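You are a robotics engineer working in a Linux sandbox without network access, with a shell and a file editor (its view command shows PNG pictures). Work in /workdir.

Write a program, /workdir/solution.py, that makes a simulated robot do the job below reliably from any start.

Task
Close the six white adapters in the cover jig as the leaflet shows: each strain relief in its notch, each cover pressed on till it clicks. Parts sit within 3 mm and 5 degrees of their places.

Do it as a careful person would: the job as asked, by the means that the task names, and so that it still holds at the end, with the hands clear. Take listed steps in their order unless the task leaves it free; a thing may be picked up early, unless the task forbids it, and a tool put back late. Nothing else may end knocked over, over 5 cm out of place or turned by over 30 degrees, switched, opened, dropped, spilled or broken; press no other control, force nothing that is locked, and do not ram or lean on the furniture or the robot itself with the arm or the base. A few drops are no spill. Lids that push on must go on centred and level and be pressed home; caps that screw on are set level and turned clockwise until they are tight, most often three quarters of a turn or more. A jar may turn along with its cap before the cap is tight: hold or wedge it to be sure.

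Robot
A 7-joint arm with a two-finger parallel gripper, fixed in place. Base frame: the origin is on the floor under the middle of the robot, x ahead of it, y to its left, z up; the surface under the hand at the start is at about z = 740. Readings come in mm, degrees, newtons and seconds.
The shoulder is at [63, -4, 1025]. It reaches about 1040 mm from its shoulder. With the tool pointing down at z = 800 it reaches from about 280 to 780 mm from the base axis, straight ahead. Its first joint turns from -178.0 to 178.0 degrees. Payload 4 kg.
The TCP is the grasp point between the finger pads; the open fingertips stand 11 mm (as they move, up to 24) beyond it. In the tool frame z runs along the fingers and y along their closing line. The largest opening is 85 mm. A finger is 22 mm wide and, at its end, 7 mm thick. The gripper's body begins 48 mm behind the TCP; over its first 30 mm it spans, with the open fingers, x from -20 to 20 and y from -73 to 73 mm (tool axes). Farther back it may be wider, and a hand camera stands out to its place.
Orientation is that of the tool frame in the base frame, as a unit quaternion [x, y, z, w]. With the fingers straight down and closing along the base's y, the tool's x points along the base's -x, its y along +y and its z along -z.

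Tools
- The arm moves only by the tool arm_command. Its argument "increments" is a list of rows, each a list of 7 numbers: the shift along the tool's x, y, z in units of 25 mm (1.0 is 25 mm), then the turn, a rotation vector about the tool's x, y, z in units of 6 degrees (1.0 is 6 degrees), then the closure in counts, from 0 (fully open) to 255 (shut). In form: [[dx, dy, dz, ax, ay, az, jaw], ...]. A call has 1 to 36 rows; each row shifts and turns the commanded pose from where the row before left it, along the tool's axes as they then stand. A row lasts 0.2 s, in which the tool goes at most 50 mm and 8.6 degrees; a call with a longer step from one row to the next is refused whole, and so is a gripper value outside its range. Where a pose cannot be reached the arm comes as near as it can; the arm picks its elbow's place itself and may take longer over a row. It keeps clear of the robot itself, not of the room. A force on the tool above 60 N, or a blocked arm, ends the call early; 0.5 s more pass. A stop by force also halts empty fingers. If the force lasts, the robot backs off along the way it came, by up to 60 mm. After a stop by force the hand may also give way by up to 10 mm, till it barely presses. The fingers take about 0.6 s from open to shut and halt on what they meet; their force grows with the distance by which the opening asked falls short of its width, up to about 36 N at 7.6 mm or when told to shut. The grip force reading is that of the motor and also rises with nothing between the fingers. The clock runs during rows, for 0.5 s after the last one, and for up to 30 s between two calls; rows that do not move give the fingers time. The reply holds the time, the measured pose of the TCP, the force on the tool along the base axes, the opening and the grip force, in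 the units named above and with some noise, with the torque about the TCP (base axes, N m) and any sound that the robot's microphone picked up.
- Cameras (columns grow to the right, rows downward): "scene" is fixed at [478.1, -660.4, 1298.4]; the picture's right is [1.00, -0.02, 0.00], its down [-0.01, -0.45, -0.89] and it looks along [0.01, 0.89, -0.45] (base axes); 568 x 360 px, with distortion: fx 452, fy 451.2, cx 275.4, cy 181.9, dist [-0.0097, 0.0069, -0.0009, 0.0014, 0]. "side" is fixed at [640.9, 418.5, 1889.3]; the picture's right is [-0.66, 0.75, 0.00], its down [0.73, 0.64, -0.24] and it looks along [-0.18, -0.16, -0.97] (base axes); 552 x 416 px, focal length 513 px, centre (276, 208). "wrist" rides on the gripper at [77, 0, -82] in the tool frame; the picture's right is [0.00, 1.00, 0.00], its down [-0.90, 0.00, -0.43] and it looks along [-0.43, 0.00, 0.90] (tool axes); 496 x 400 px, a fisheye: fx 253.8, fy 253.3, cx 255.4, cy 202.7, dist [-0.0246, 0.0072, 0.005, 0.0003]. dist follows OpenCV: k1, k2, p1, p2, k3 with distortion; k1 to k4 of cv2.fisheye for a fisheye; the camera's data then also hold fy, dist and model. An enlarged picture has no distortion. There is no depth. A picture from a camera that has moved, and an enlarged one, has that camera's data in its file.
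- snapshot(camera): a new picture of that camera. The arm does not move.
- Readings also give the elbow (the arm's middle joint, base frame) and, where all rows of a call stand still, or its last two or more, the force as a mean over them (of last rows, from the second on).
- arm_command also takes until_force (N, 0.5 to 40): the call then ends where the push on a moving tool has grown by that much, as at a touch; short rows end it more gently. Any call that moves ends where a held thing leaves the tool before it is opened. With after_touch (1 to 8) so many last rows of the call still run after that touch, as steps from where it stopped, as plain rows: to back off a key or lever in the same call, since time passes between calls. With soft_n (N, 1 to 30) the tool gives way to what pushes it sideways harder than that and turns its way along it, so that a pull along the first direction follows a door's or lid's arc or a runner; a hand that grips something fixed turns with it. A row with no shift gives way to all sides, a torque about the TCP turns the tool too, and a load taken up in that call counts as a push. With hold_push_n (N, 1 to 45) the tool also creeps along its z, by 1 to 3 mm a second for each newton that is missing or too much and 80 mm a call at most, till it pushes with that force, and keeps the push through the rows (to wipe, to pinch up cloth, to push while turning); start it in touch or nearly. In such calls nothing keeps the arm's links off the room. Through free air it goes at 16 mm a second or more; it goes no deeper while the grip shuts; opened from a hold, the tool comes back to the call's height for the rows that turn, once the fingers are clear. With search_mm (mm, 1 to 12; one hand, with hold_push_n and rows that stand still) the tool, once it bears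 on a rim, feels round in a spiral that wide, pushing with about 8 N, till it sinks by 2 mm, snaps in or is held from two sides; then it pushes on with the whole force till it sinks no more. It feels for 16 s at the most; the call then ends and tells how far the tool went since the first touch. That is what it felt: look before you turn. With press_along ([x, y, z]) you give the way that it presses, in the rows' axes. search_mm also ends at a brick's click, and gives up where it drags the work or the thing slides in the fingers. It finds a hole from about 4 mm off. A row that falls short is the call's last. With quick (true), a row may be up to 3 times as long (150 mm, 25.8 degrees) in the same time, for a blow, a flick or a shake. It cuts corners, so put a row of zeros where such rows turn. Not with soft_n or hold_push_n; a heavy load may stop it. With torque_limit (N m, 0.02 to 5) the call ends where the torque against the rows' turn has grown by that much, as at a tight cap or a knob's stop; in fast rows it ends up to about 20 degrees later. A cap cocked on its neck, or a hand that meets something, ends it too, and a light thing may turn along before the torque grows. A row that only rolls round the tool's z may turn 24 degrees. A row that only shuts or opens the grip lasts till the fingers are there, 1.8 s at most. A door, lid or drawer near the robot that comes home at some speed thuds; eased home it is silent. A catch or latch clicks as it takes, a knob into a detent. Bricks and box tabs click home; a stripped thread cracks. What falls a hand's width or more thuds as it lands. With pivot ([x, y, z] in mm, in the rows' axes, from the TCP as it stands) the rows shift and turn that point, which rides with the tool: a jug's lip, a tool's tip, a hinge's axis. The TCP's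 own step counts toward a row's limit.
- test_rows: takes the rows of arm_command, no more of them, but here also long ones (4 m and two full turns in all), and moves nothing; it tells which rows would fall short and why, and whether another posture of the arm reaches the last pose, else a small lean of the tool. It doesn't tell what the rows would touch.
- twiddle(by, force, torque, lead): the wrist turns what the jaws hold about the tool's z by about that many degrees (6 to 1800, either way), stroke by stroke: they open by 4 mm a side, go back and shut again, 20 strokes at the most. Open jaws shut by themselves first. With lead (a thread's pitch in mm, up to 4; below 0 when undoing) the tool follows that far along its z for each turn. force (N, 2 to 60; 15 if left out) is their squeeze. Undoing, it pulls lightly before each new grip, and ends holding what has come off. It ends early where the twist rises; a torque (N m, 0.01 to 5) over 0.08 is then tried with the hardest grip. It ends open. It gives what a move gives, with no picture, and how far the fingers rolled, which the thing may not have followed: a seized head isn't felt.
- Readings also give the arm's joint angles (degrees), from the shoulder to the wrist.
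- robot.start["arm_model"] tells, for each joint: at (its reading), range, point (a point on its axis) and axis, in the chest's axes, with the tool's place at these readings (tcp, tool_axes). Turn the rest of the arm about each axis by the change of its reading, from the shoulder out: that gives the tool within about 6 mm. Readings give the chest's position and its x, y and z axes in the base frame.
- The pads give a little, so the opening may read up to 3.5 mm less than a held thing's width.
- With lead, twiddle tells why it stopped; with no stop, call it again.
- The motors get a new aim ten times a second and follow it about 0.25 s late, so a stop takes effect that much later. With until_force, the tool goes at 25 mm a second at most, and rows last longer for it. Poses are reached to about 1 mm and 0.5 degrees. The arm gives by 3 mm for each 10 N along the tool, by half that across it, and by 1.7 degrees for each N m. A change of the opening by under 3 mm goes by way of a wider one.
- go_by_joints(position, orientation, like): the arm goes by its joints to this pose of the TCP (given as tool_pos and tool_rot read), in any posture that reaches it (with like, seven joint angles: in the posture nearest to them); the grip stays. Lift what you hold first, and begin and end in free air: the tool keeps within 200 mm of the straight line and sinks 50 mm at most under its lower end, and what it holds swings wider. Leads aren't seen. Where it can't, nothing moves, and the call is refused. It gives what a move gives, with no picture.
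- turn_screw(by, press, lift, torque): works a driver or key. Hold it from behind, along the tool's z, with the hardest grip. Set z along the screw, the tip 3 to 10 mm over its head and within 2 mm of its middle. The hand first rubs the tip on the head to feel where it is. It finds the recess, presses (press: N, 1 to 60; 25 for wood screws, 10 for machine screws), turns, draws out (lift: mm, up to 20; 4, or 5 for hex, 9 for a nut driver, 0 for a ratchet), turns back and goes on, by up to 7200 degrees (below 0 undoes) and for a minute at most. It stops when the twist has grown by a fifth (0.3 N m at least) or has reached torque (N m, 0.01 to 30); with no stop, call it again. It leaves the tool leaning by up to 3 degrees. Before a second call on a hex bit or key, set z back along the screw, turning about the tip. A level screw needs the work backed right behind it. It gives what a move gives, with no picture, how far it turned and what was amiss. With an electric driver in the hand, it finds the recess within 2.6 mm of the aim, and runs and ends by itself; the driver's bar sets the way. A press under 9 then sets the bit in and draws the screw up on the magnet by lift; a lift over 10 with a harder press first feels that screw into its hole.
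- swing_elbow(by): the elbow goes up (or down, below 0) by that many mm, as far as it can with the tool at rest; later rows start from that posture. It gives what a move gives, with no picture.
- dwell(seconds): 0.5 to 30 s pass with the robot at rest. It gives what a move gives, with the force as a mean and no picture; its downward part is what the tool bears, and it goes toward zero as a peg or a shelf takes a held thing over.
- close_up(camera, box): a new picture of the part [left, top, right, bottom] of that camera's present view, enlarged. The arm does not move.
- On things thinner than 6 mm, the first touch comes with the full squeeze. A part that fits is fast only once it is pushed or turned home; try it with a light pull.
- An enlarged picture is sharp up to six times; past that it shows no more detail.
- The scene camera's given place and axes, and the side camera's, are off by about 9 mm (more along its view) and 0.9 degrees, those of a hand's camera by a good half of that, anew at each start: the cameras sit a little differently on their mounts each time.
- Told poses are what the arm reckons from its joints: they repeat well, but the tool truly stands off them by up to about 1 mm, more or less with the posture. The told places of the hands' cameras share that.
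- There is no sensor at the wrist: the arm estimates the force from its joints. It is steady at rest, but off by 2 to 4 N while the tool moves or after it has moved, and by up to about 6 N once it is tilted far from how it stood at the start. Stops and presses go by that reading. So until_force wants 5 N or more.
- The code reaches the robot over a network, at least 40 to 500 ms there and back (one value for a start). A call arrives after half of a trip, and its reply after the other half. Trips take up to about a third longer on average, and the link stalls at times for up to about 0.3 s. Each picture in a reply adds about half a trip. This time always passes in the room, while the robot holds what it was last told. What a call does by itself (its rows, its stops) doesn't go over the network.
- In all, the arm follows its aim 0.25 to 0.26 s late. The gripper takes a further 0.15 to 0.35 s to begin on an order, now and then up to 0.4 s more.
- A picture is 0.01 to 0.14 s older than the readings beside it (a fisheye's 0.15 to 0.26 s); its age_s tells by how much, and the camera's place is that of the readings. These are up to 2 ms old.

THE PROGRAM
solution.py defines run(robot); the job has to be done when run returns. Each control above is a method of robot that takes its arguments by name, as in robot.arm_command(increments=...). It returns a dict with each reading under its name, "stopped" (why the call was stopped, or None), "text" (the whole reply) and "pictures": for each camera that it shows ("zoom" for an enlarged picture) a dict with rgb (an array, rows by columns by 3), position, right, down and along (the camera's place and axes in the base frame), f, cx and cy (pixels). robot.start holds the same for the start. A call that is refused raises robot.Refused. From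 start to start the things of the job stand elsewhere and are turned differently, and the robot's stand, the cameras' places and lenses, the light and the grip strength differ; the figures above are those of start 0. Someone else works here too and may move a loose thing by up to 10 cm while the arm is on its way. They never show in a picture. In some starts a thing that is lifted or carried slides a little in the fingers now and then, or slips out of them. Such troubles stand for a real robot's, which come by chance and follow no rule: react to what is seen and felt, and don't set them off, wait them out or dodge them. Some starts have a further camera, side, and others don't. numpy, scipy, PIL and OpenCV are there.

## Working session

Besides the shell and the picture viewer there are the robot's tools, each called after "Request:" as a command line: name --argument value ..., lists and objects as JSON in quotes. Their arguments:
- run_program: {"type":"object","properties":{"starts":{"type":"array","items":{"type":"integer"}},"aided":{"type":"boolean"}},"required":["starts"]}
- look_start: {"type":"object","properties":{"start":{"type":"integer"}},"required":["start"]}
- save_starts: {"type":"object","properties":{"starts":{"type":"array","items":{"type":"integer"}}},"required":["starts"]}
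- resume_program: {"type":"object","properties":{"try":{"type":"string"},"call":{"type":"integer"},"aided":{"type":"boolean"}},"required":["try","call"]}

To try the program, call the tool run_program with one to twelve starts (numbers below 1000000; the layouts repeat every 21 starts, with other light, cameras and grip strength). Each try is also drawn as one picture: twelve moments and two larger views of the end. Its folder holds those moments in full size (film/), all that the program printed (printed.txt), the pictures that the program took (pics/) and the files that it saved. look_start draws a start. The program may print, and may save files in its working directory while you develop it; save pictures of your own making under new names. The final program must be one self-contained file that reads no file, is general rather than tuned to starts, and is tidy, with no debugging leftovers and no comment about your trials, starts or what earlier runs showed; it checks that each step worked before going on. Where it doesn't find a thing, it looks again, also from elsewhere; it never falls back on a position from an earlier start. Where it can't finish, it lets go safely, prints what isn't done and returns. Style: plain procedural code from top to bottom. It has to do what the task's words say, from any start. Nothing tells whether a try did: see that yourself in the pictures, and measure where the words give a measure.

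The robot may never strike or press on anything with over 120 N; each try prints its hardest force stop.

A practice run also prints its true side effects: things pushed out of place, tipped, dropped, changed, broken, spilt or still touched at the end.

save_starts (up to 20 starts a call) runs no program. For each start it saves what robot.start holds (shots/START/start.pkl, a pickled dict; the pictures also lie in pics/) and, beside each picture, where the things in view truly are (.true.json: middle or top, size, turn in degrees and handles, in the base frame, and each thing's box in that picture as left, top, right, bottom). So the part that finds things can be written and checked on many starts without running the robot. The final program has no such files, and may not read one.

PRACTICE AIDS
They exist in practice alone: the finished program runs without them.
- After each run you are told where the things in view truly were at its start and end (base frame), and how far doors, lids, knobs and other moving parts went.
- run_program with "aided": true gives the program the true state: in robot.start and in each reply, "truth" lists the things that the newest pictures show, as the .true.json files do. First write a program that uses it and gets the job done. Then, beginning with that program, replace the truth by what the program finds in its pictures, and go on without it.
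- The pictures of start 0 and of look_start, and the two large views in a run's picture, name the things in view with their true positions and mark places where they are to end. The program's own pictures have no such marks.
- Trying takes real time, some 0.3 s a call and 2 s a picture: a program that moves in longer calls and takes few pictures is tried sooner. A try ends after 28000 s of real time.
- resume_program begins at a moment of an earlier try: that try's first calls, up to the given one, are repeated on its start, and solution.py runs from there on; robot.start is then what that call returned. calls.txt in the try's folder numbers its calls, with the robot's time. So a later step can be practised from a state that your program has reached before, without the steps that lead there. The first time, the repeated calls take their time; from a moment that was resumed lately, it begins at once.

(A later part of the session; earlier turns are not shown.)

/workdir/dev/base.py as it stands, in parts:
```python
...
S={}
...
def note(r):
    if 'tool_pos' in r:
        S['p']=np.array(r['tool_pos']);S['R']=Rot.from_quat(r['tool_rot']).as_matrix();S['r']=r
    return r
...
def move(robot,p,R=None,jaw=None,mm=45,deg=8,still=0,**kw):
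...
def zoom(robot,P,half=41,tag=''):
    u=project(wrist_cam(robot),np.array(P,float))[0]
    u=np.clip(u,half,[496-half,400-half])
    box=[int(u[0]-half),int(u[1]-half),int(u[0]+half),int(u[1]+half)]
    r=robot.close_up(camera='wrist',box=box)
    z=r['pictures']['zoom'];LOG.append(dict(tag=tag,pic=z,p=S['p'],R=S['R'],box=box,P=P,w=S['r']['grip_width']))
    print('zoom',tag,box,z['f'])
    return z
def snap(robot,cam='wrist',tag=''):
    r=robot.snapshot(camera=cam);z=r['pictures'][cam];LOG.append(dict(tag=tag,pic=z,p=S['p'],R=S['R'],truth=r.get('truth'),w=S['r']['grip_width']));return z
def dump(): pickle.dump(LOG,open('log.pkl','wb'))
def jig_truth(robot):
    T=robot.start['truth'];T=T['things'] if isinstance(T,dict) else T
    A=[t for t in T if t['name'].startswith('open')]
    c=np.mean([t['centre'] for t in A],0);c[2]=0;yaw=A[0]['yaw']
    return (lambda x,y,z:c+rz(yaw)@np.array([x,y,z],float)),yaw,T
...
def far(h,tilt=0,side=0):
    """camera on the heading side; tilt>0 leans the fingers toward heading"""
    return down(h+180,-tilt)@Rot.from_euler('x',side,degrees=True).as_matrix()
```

View /workdir/my/a.png

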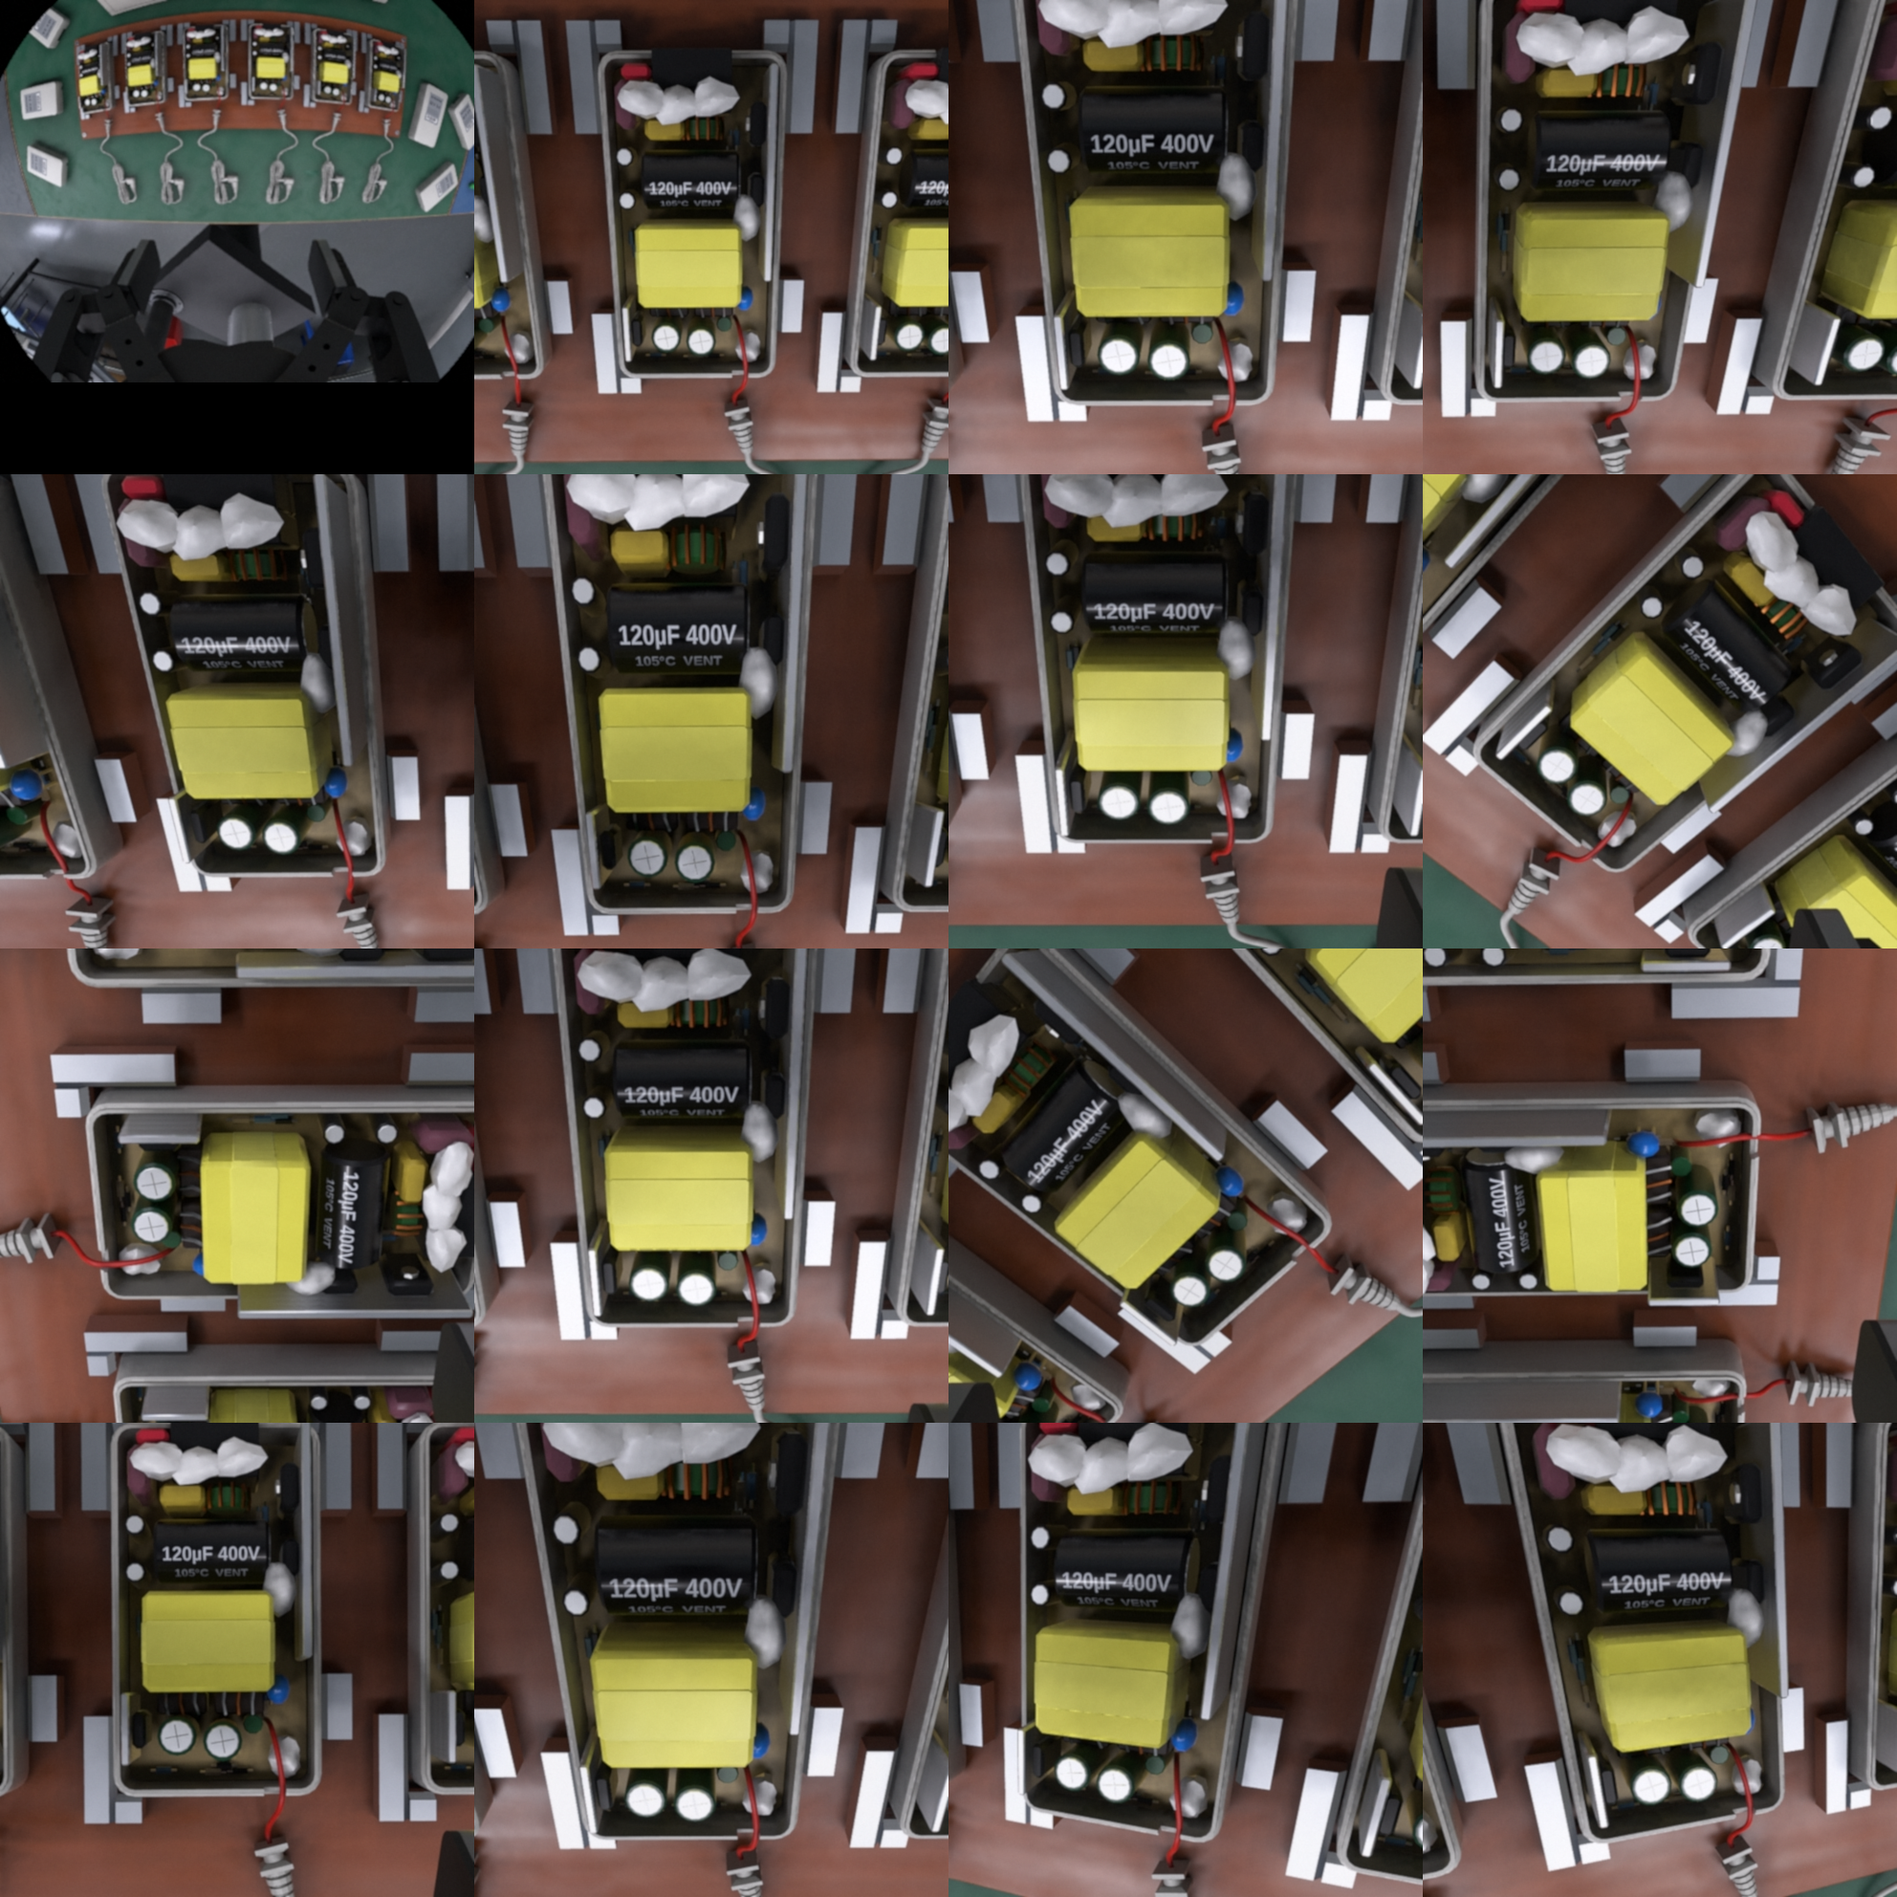

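View /workdir/my/b.png

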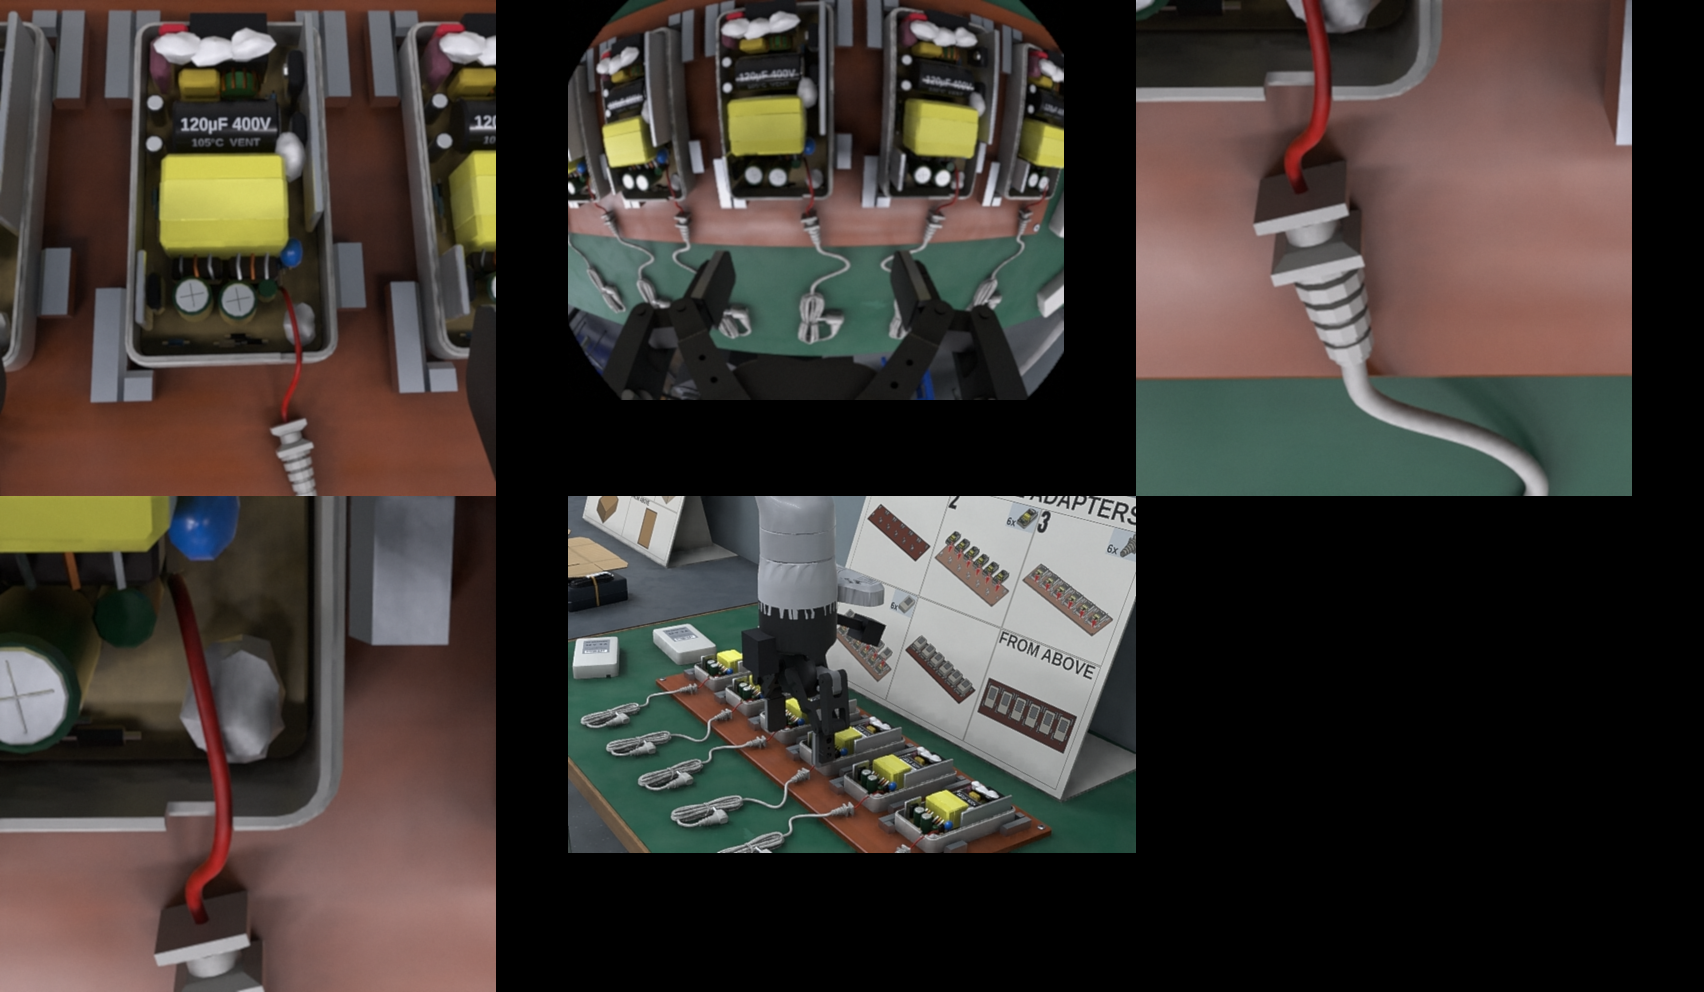

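```bash
cd /workdir; cat > dev/ba.py <<'E'
import pickle, numpy as np, cv2, sys
from scipy.spatial.transform import Rotation as Rot
from scipy.optimize import least_squares
from scipy.sparse import lil_matrix
np.set_printoptions(precision=3,suppress=True,linewidth=150)
L=[l for l in pickle.load(open(sys.argv[1],'rb')) if l['tag']=='cal']
def cam(l):
    c=l['pic'];R=np.c_[c['right'],c['down'],c['along']];u,_,v=np.linalg.svd(R);return u@v,np.array(c['position']),c['f'],c['cx'],c['cy']
C=[cam(l) for l in L]
sift=cv2.SIFT_create(contrastThreshold=0.015,enable_precise_upscale=True)
K=[sift.detectAndCompute(cv2.cvtColor(l['pic']['rgb'],cv2.COLOR_RGB2GRAY),None) for l in L]
def ray(c,uv): d=np.c_[(uv[:,0]-c[3])/c[2],(uv[:,1]-c[4])/c[2],np.ones(len(uv))]@c[0].T;return d/np.linalg.norm(d,axis=1)[:,None]
U=[np.array([k.pt for k in kk[0]]) for kk in K]
G=[]
for c,u in zip(C,U):
    d=ray(c,u);G.append(c[1]+d*((764-c[1][2])/d[:,2])[:,None])
par={}
def find(a):
    while par.setdefault(a,a)!=a:a=par[a]
    return a
for i in range(len(L)):
    for j in range(i+1,len(L)):
        D=np.linalg.norm(K[i][1][:,None]-K[j][1][None],axis=2)
        D[np.linalg.norm(G[i][:,None]-G[j][None],axis=2)>22]=1e4
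        b=D.argmin(1);s=np.sort(D,1);ok=(s[:,0]<0.7*s[:,1])&(s[:,0]<200)&(D.argmin(0)[b]==np.arange(len(b)))
        a=np.where(ok)[0]
        if len(a)<15:continue
        F,m=cv2.findFundamentalMat(U[i][a],U[j][b[a]],cv2.FM_RANSAC,0.7,0.999)
        for k in a[m.ravel()>0]: par[find((i,k))]=find((j,b[k]))
tr={}
for a in list(par): tr.setdefault(find(a),[]).append(a)
tr=[t for t in tr.values() if len(t)>=4 and len(set(i for i,k in t))==len(t)]
print(len(tr))
obs=np.array([(n,i,*U[i][k]) for n,t in enumerate(tr) for i,k in t]);pi=obs[:,0].astype(int);ci=obs[:,1].astype(int)
P0=np.array([np.mean([G[i][k] for i,k in t],0) for t in tr])
N=len(L)
Rs=np.array([c[0] for c in C]);ps=np.array([c[1] for c in C]);I=np.array([c[2:] for c in C])
def poses(x):
    X=x[:6];e=x[6:6+6*N].reshape(N,6)
    R=Rs@Rot.from_rotvec(X[3:],degrees=True).as_matrix();p=ps+Rs@X[:3]
    return Rot.from_rotvec(e[:,3:],degrees=True).as_matrix()@R,p+e[:,:3],e
def res(x,sp,sr):
    R,p,e=poses(x);P=x[6+6*N:].reshape(-1,3)
    q=np.einsum('nji,nj->ni',R[ci],P[pi]-p[ci]);uv=q[:,:2]/q[:,2:]*I[ci,:1]+I[ci,1:]
    return np.r_[((uv-obs[:,2:])/0.4).ravel(),(e[:,:3]/sp).ravel(),(e[:,3:]/sr).ravel()]
x=np.r_[np.zeros(6+6*N),P0.ravel()]
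def solve(x,sp,sr):
    for it in range(25):
        r=res(x,sp,sr);J=np.array([(res(x+1e-4*np.eye(1,len(x),k)[0],sp,sr)-r)/1e-4 for k in range(len(x))]).T
        w=np.ones(len(r));sc=max(1.0,20*0.6**it);w[:2*len(obs)]=1/(1+(r[:2*len(obs)]/sc)**2)
        x=x-np.linalg.solve(J.T@(J*w[:,None])+1e-6*np.eye(len(x)),J.T@(w*r))
    return x
x=solve(x,0.3,0.05)
r=res(x,1,1)[:2*len(obs)]*0.4
print('X',x[:6],'med',np.median(abs(r)))
R,p,e=poses(x)
for l,ee,c in zip(L,e,C): print(ee, l['R'].T@(c[1]-l['p']), (c[1]-l['p']-l['R']@[76.8,0,-82.4]))
pickle.dump((R,p,x[:6]),open('my/ba.pkl','wb'))
E
time python3 dev/ba.py runs/006_start1/log.pkl
```

```text
278
X [  5.823  -3.455 -11.108  -0.102   0.227   0.347] med 0.1258282435000666
[ 0.024  0.046  0.019  0.009  0.006 -0.012] [ 77.313   0.052 -82.376] [ 0.399  0.326 -0.023]
[ 0.013 -0.012 -0.061  0.016 -0.005 -0.008] [ 77.33    0.296 -82.526] [0.584 0.167 0.125]
[-0.113 -0.102  0.061 -0.019  0.009  0.   ] [ 77.646   0.276 -82.162] [ 0.794  0.401 -0.24 ]
[-0.1    0.028  0.09  -0.024  0.005  0.007] [ 77.491  -0.247 -82.241] [ 0.316  0.662 -0.158]
[ 0.133 -0.005 -0.227  0.015 -0.019 -0.008] [ 77.633  -0.107 -82.541] [0.516 0.662 0.142]
[ 0.134  0.078 -0.221  0.018  0.016 -0.   ] [ 77.068   0.017 -82.641] [0.2   0.178 0.241]
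[-0.011  0.054 -0.084  0.034 -0.008 -0.022] [ 76.884   0.581 -82.207] [ 0.582  0.084 -0.189]
[ 0.046 -0.078 -0.07   0.022  0.007 -0.009] [ 76.902   0.47  -82.136] [ 0.258  0.405 -0.265]
[-0.059 -0.064 -0.092 -0.029  0.008 -0.012] [ 77.784   0.163 -82.097] [ 0.81   0.583 -0.3  ]
[ 0.041  0.051  0.049  0.006  0.    -0.009] [ 77.273  -0.345 -82.21 ] [ 0.471  0.346 -0.192]
[-0.185  0.113 -0.106  0.012 -0.019  0.023] [ 76.901  -0.722 -82.332] [ 0.585  0.435 -0.064]
[-0.064  0.029  0.197 -0.01   0.018  0.029] [ 77.811   0.444 -81.76 ] [ 1.153  0.524 -0.151]
[ 0.172 -0.015  0.025 -0.007 -0.005 -0.005] [ 77.131  -0.064 -82.441] [ 0.189  0.279 -0.046]
[ 0.004  0.031  0.305  0.009 -0.004  0.011] [ 77.548   0.147 -82.031] [ 0.512  0.547 -0.395]
[-0.169  0.022 -0.099 -0.013 -0.01   0.006] [ 77.325   0.443 -82.025] [ 0.767 -0.025 -0.153]
[ 0.134 -0.175  0.214 -0.025  0.001  0.002] [ 77.663   0.149 -81.584] [0.961 0.714 0.017]
real	0m21.911s
user	0m20.392s
sys	0m5.534s
```

```bash
cd /workdir; cat > dev/ortho.py <<'E'
import pickle, numpy as np, cv2, sys
from scipy.spatial.transform import Rotation as Rot
np.set_printoptions(precision=3,suppress=True,linewidth=150)
def rz(deg): return Rot.from_euler('z',deg,degrees=True).as_matrix()
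def cam(pic,X):
    R=np.c_[pic['right'],pic['down'],pic['along']];u,_,v=np.linalg.svd(R);R=u@v
    return dict(R=R@Rot.from_rotvec(X[3:],degrees=True).as_matrix(),p=pic['position']+R@X[:3],f=pic['f'],cx=pic['cx'],cy=pic['cy'],rgb=pic['rgb'])
def proj(c,P):
    q=(P-c['p'])@c['R'];return q[...,:2]/q[...,2:]*c['f']+[c['cx'],c['cy']]
def ortho(c,o,Rj,xr,yr,z,s=10,grid=5,plane='z'):
    xs=np.arange(xr[0],xr[1],1/s);ys=np.arange(yr[1],yr[0],-1/s)
    Xg,Yg=np.meshgrid(xs,ys);Zg=np.full_like(Xg,z)
    P=np.stack({'z':[Xg,Yg,Zg],'y':[Xg,Zg,Yg],'x':[Zg,Xg,Yg]}[plane],-1)@Rj.T+o
    uv=proj(c,P).astype(np.float32)
    im=cv2.remap(c['rgb'],uv[...,0],uv[...,1],cv2.INTER_CUBIC)[:,:,::-1].copy()
    ov=im.copy()
    if grid:
        for x in range(int(np.ceil(xr[0]/grid))*grid,int(xr[1]),grid):
            u=int(round((x-xr[0])*s));cv2.line(ov,(u,0),(u,im.shape[0]),(255,255,0),1);cv2.putText(im,str(x),(u+2,12),0,0.4,(0,255,255),1);cv2.putText(ov,str(x),(u+2,12),0,0.4,(0,255,255),1)
        for y in range(int(np.ceil(yr[0]/grid))*grid,int(yr[1]),grid):
            v=int(round((yr[1]-y)*s));cv2.line(ov,(0,v),(im.shape[1],v),(255,255,0),1);cv2.putText(im,str(y),(2,v-2),0,0.4,(0,255,255),1);cv2.putText(ov,str(y),(2,v-2),0,0.4,(0,255,255),1)
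    return cv2.addWeighted(im,0.7,ov,0.3,0)
E
cat > /tmp/m.py <<'E'
import sys;sys.path.insert(0,'dev')
from ortho import *
L=[l for l in pickle.load(open('runs/006_start1/log.pkl','rb')) if l['tag']=='cal']
R,p,X=pickle.load(open('my/ba.pkl','rb'))
C=[cam(l['pic'],X) for l in L]
for c,r,q in zip(C,R,p): c['R']=r;c['p']=q
o=np.array([442.1,352.9,0]);Rj=rz(-45)
ims=[ortho(C[i],o,Rj,(-45,45),(-70,60),764,s=7) for i in (0,15,7,10)]
cv2.imwrite('my/a.png',np.vstack([np.hstack(ims[:2]),np.hstack(ims[2:])]))
E
python3 /tmp/m.py
```

```text
(no output)
```

View /workdir/my/a.png

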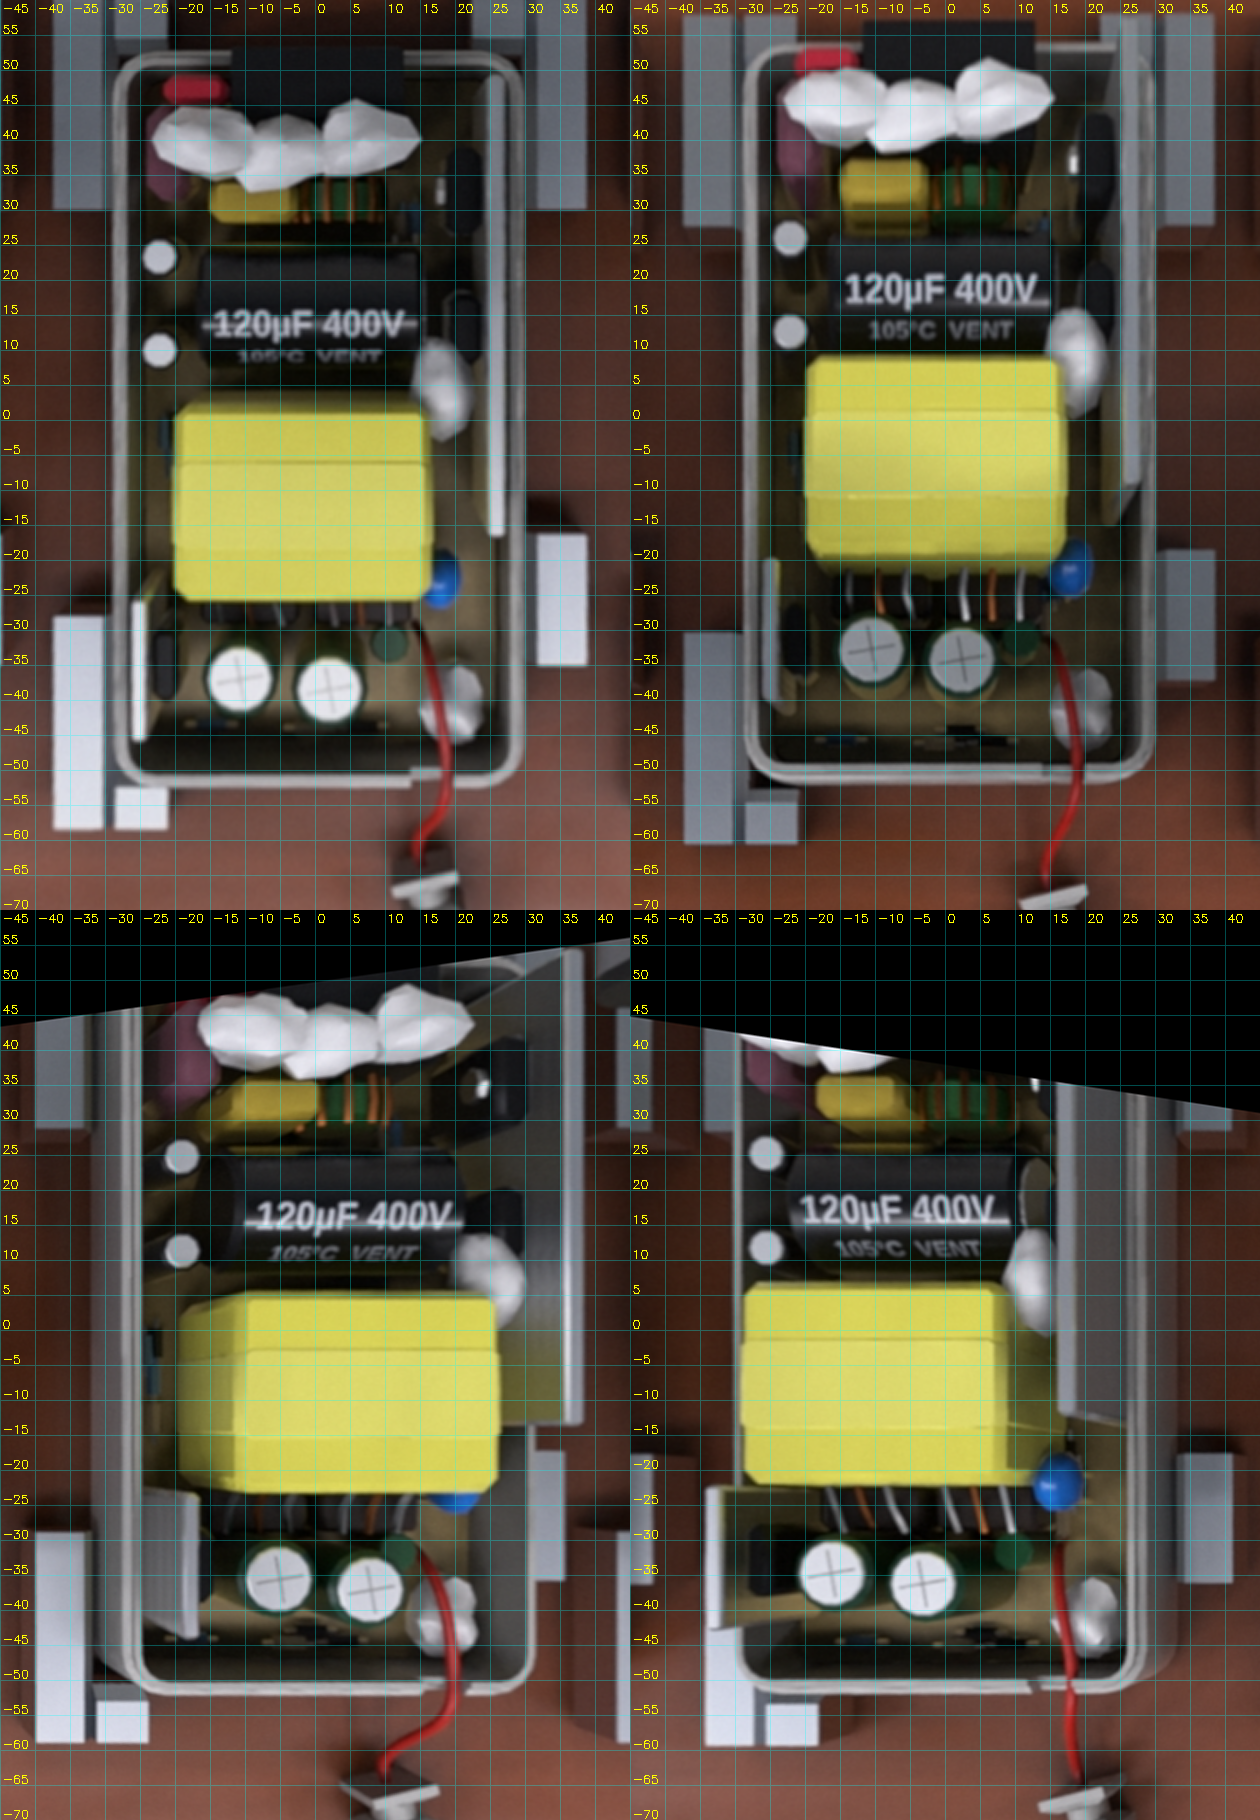

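```bash
cd /workdir; cat > dev/e3.py <<'E'
def row(robot,rows,tag='',**kw):
    p0=S['p'];R0=S['R']
    r=note(robot.arm_command(increments=[list(map(float,x)) for x in rows],**kw))
    print(tag,'d',np.round(R0.T@(S['p']-p0),2),np.round(Rot.from_matrix(R0.T@S['R']).as_rotvec(degrees=True),2),'p',r['tool_pos'],'F',r['contact_force'],r.get('mean force'),'w',r['grip_width'],r['grasp_force'],r['stopped'],[l for l in r['text'].split('\n') if ':' not in l or 'sound' in l or 'heard' in l])
    return r
def run(robot):
    note(robot.start)
    J,yaw,T=jig_truth(robot)
    h=yaw+90
    p=J(0,-120,950)
    r=note(robot.go_by_joints(position=list(p),orientation=list(Rot.from_matrix(far(h)).as_quat()),like=[45,20,0,90,0,70,0]))
    move(robot,J(25,-80,800),far(h),jaw=255,still=2)
    for i in range(4): row(robot,[[0,0,0,0,0,0,255]],'zero')
    for i in range(6): row(robot,[[0.3/25,0,0,0,0,0,255]],'x.3')
    for i in range(6): row(robot,[[0,(-1)**i*0.3/25,0,0,0,0,255]],'y+-.3')
    for i in range(4): row(robot,[[0,0,2/25,0,0,0,255]],'z2')
    for i in range(4): row(robot,[[0,0,-2/25,0,0,0,255]],'z-2')
    for i in range(6): row(robot,[[0,0,(-1)**i*10/25,0,0,0,255]],'z+-10')
    for i in range(4): row(robot,[[0,0,(-1)**i*1/25,0,0,0,255]]*10,'z+-10x1')
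    for i in range(4): row(robot,[[0,0,0,0,(-1)**i*0.3/6,0,255]],'ry+-.3')
    move(robot,J(25,-80,780),far(h),still=2)
    snap(robot);zoom(robot,S['p']+[0,0,-20],tag='closed')
    r=row(robot,[[0,0,0.5/25,0,0,0,255]]*30,'touch',until_force=6);print(r['text'])
    row(robot,[[0,0,0,0,0,0,255]]*3,'zero')
    for i in range(4): row(robot,[[0,0,1/25,0,0,0,255]]+[[0,0,0,0,0,0,255]]*3,'z1')
    for i in range(8): row(robot,[[0,0,-1/25,0,0,0,255]]+[[0,0,0,0,0,0,255]]*3,'z-1')
    move(robot,J(25,-80,800),far(h),still=2)
    for jaw in (220,200,170,140,100,60,30,0): row(robot,[[0,0,0,0,0,0,jaw]],'jaw%d'%jaw)
    dump()
E
cat dev/base.py dev/e3.py > solution.py
```

```text
(no output)
```

Request:
run_program --starts '[1]' --aided true

```text
start 1: the program ran to its end; ended at 95 s after 66 calls; force stops 0; side effects: none; picture: runs/007_start1/film.png
truly, at the start (base frame, mm): open white adapter middle [260.0, 535.0, 764.0], turned -45.0 degrees; open white adapter middle [320.0, 474.0, 764.0], turned -45.0 degrees; open white adapter middle [381.0, 414.0, 764.0], turned -45.0 degrees; open white adapter middle [442.0, 353.0, 764.0], turned -45.0 degrees; open white adapter middle [503.0, 292.0, 764.0], turned -45.0 degrees; open white adapter middle [564.0, 231.0, 764.0], turned -45.0 degrees; white strain relief middle [212.0, 472.0, 753.0], turned -57.0 degrees; white strain relief middle [276.0, 407.0, 753.0], turned -35.0 degrees; white strain relief middle [334.0, 350.0, 753.0], turned -53.0 degrees; white strain relief middle [399.0, 285.0, 753.0], turned -31.0 degrees; white strain relief middle [455.0, 228.0, 753.0], turned -55.0 degrees; white strain relief middle [520.0, 164.0, 753.0], turned -36.0 degrees; white adapter cover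 middle [52.0, 554.0, 749.0], turned 23.0 degrees; white adapter cover middle [151.0, 629.0, 749.0], turned 41.0 degrees; white adapter cover middle [266.0, 717.0, 749.0], turned -177.0 degrees; white adapter cover middle [608.0, 117.0, 749.0], turned -55.0 degrees
truly, at the end (base frame, mm): open white adapter middle [260.0, 535.0, 764.0], turned -45.0 degrees; open white adapter middle [320.0, 474.0, 764.0], turned -45.0 degrees; open white adapter middle [381.0, 414.0, 764.0], turned -45.0 degrees; open white adapter middle [442.0, 353.0, 764.0], turned -45.0 degrees; open white adapter middle [503.0, 292.0, 764.0], turned -45.0 degrees; open white adapter middle [564.0, 231.0, 764.0], turned -45.0 degrees; white strain relief middle [212.0, 472.0, 753.0], turned -57.0 degrees; white strain relief middle [276.0, 407.0, 753.0], turned -35.0 degrees; white strain relief middle [334.0, 350.0, 753.0], turned -53.0 degrees; white strain relief middle [399.0, 285.0, 753.0], turned -31.0 degrees; white strain relief middle [455.0, 228.0, 753.0], turned -55.0 degrees; white strain relief middle [520.0, 164.0, 753.0], turned -36.0 degrees; white adapter cover middle [52.0, 554.0, 749.0], turned 23.0 degrees; white adapter cover middle [151.0, 629.0, 749.0], turned 41.0 degrees; white adapter cover middle [266.0, 717.0, 749.0], turned -177.0 degrees; white adapter cover middle [608.0, 117.0, 749.0], turned -55.0 degrees
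[-0.3, 0.6, 0.5] [-0.22, 0.67, 0.56] w 0.0 26.4 None []
z1 d [0. 0. 0.] [0. 0. 0.] p [373.1, 309.2, 772.4] F [-0.5, 0.4, 2.9] [-0.58, 0.24, 2.94] w 0.0 26.8 None []
z1 d [0. 0. 0.] [0. 0. 0.] p [373.1, 309.2, 772.4] F [-1.1, -0.3, 5.2] [-1.01, -0.19, 5.22] w 0.0 25.9 None []
z1 d [-0.   0.   0.1] [0. 0. 0.] p [373.1, 309.2, 772.3] F [-1.4, -0.6, 7.2] [-1.43, -0.58, 7.3] w 0.0 26.8 None []
z1 d [0. 0. 0.] [0. 0. 0.] p [373.1, 309.2, 772.3] F [-1.8, -1.0, 9.3] [-1.75, -1.01, 9.39] w 0.0 26.5 None []
z-1 d [0. 0. 0.] [0. 0. 0.] p [373.1, 309.2, 772.3] F [-1.3, -0.6, 7.2] [-1.31, -0.59, 7.28] w 0.0 26.9 None []
z-1 d [ 0.  -0.  -0.1] [0. 0. 0.] p [373.1, 309.2, 772.4] F [-0.9, 0.0, 5.3] [-0.94, -0.14, 5.12] w 0.0 26.5 None []
z-1 d [0. 0. 0.] [0. 0. 0.] p [373.1, 309.2, 772.4] F [-0.5, 0.2, 3.0] [-0.51, 0.31, 3.01] w 0.0 26.1 None []
z-1 d [0. 0. 0.] [0. 0. 0.] p [373.1, 309.2, 772.4] F [-0.1, 0.7, 0.2] [-0.09, 0.6, 0.51] w 0.0 26.1 None []
z-1 d [-0.14 -0.14 -0.9 ] [ 0.11  0.04 -0.  ] p [372.9, 309.2, 773.3] F [-0.4, 0.5, -0.3] [-0.34, 0.57, -0.42] w 0.0 26.2 None []
z-1 d [ 0.07  0.07 -0.8 ] [0. 0. 0.] p [373.0, 309.2, 774.1] F [-0.5, 0.6, -0.9] [-0.41, 0.58, -0.84] w 0.0 26.8 None []
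z-1 d [ 0.07 -0.08 -1.3 ] [0. 0. 0.] p [373.0, 309.3, 775.4] F [-0.3, 0.3, -1.2] [-0.46, 0.38, -1.16] w 0.0 26.3 None []
z-1 d [ 0.21 -0.08 -1.  ] [0. 0. 0.] p [373.1, 309.5, 776.4] F [-0.2, 0.6, -1.1] [-0.16, 0.6, -1.21] w 0.0 26.8 None []
move [372.8 308.9 800. ] err [-0.1 -0.  -0.1] [-0.27 -0.24 -0.28] F [0.6, 0.7, -0.5] w 0.0 27.5 j [41.3, 37.2, -4.9, 106.2, 5.3, 37.2, -4.2] None 83.2
jaw220 d [ 0.07 -0.07 -0.1 ] [0. 0. 0.] p [372.7, 309.0, 800.0] F [0.4, 0.8, -0.5] [0.45, 0.73, -0.51] w 12.0 0.0 None []
jaw200 d [0. 0. 0.] [0. 0. 0.] p [372.7, 309.0, 800.0] F [0.4, 0.7, -0.5] [0.31, 0.67, -0.52] w 18.0 0.2 None []
jaw170 d [0. 0. 0.] [0. 0. 0.] p [372.7, 309.0, 800.0] F [0.3, 0.5, -0.3] [0.25, 0.56, -0.39] w 27.9 0.1 None []
jaw140 d [0. 0. 0.] [0. 0. 0.] p [372.7, 309.0, 800.0] F [0.2, 0.6, -0.4] [0.18, 0.44, -0.36] w 38.7 0.0 None []
jaw100 d [0. 0. 0.] [0. 0. 0.] p [372.7, 309.0, 800.0] F [0.0, 0.3, -0.5] [0.08, 0.39, -0.46] w 51.9 0.1 None []
jaw60 d [0. 0. 0.] [0. 0. 0.] p [372.7, 309.0, 800.0] F [0.0, 0.1, -0.2] [0.0, 0.17, -0.33] w 64.8 0.1 None []
jaw30 d [0. 0. 0.] [0. 0. 0.] p [372.7, 309.0, 800.0] F [0.0, 0.2, -0.2] [0.0, 0.17, -0.27] w 74.7 0.1 None []
jaw0 d [0. 0. 0.] [0. 0. 0.] p [372.7, 309.0, 800.0] F [0.0, 0.3, -0.2] [0.0, 0.17, -0.22] w 84.9 0.0 None []
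```

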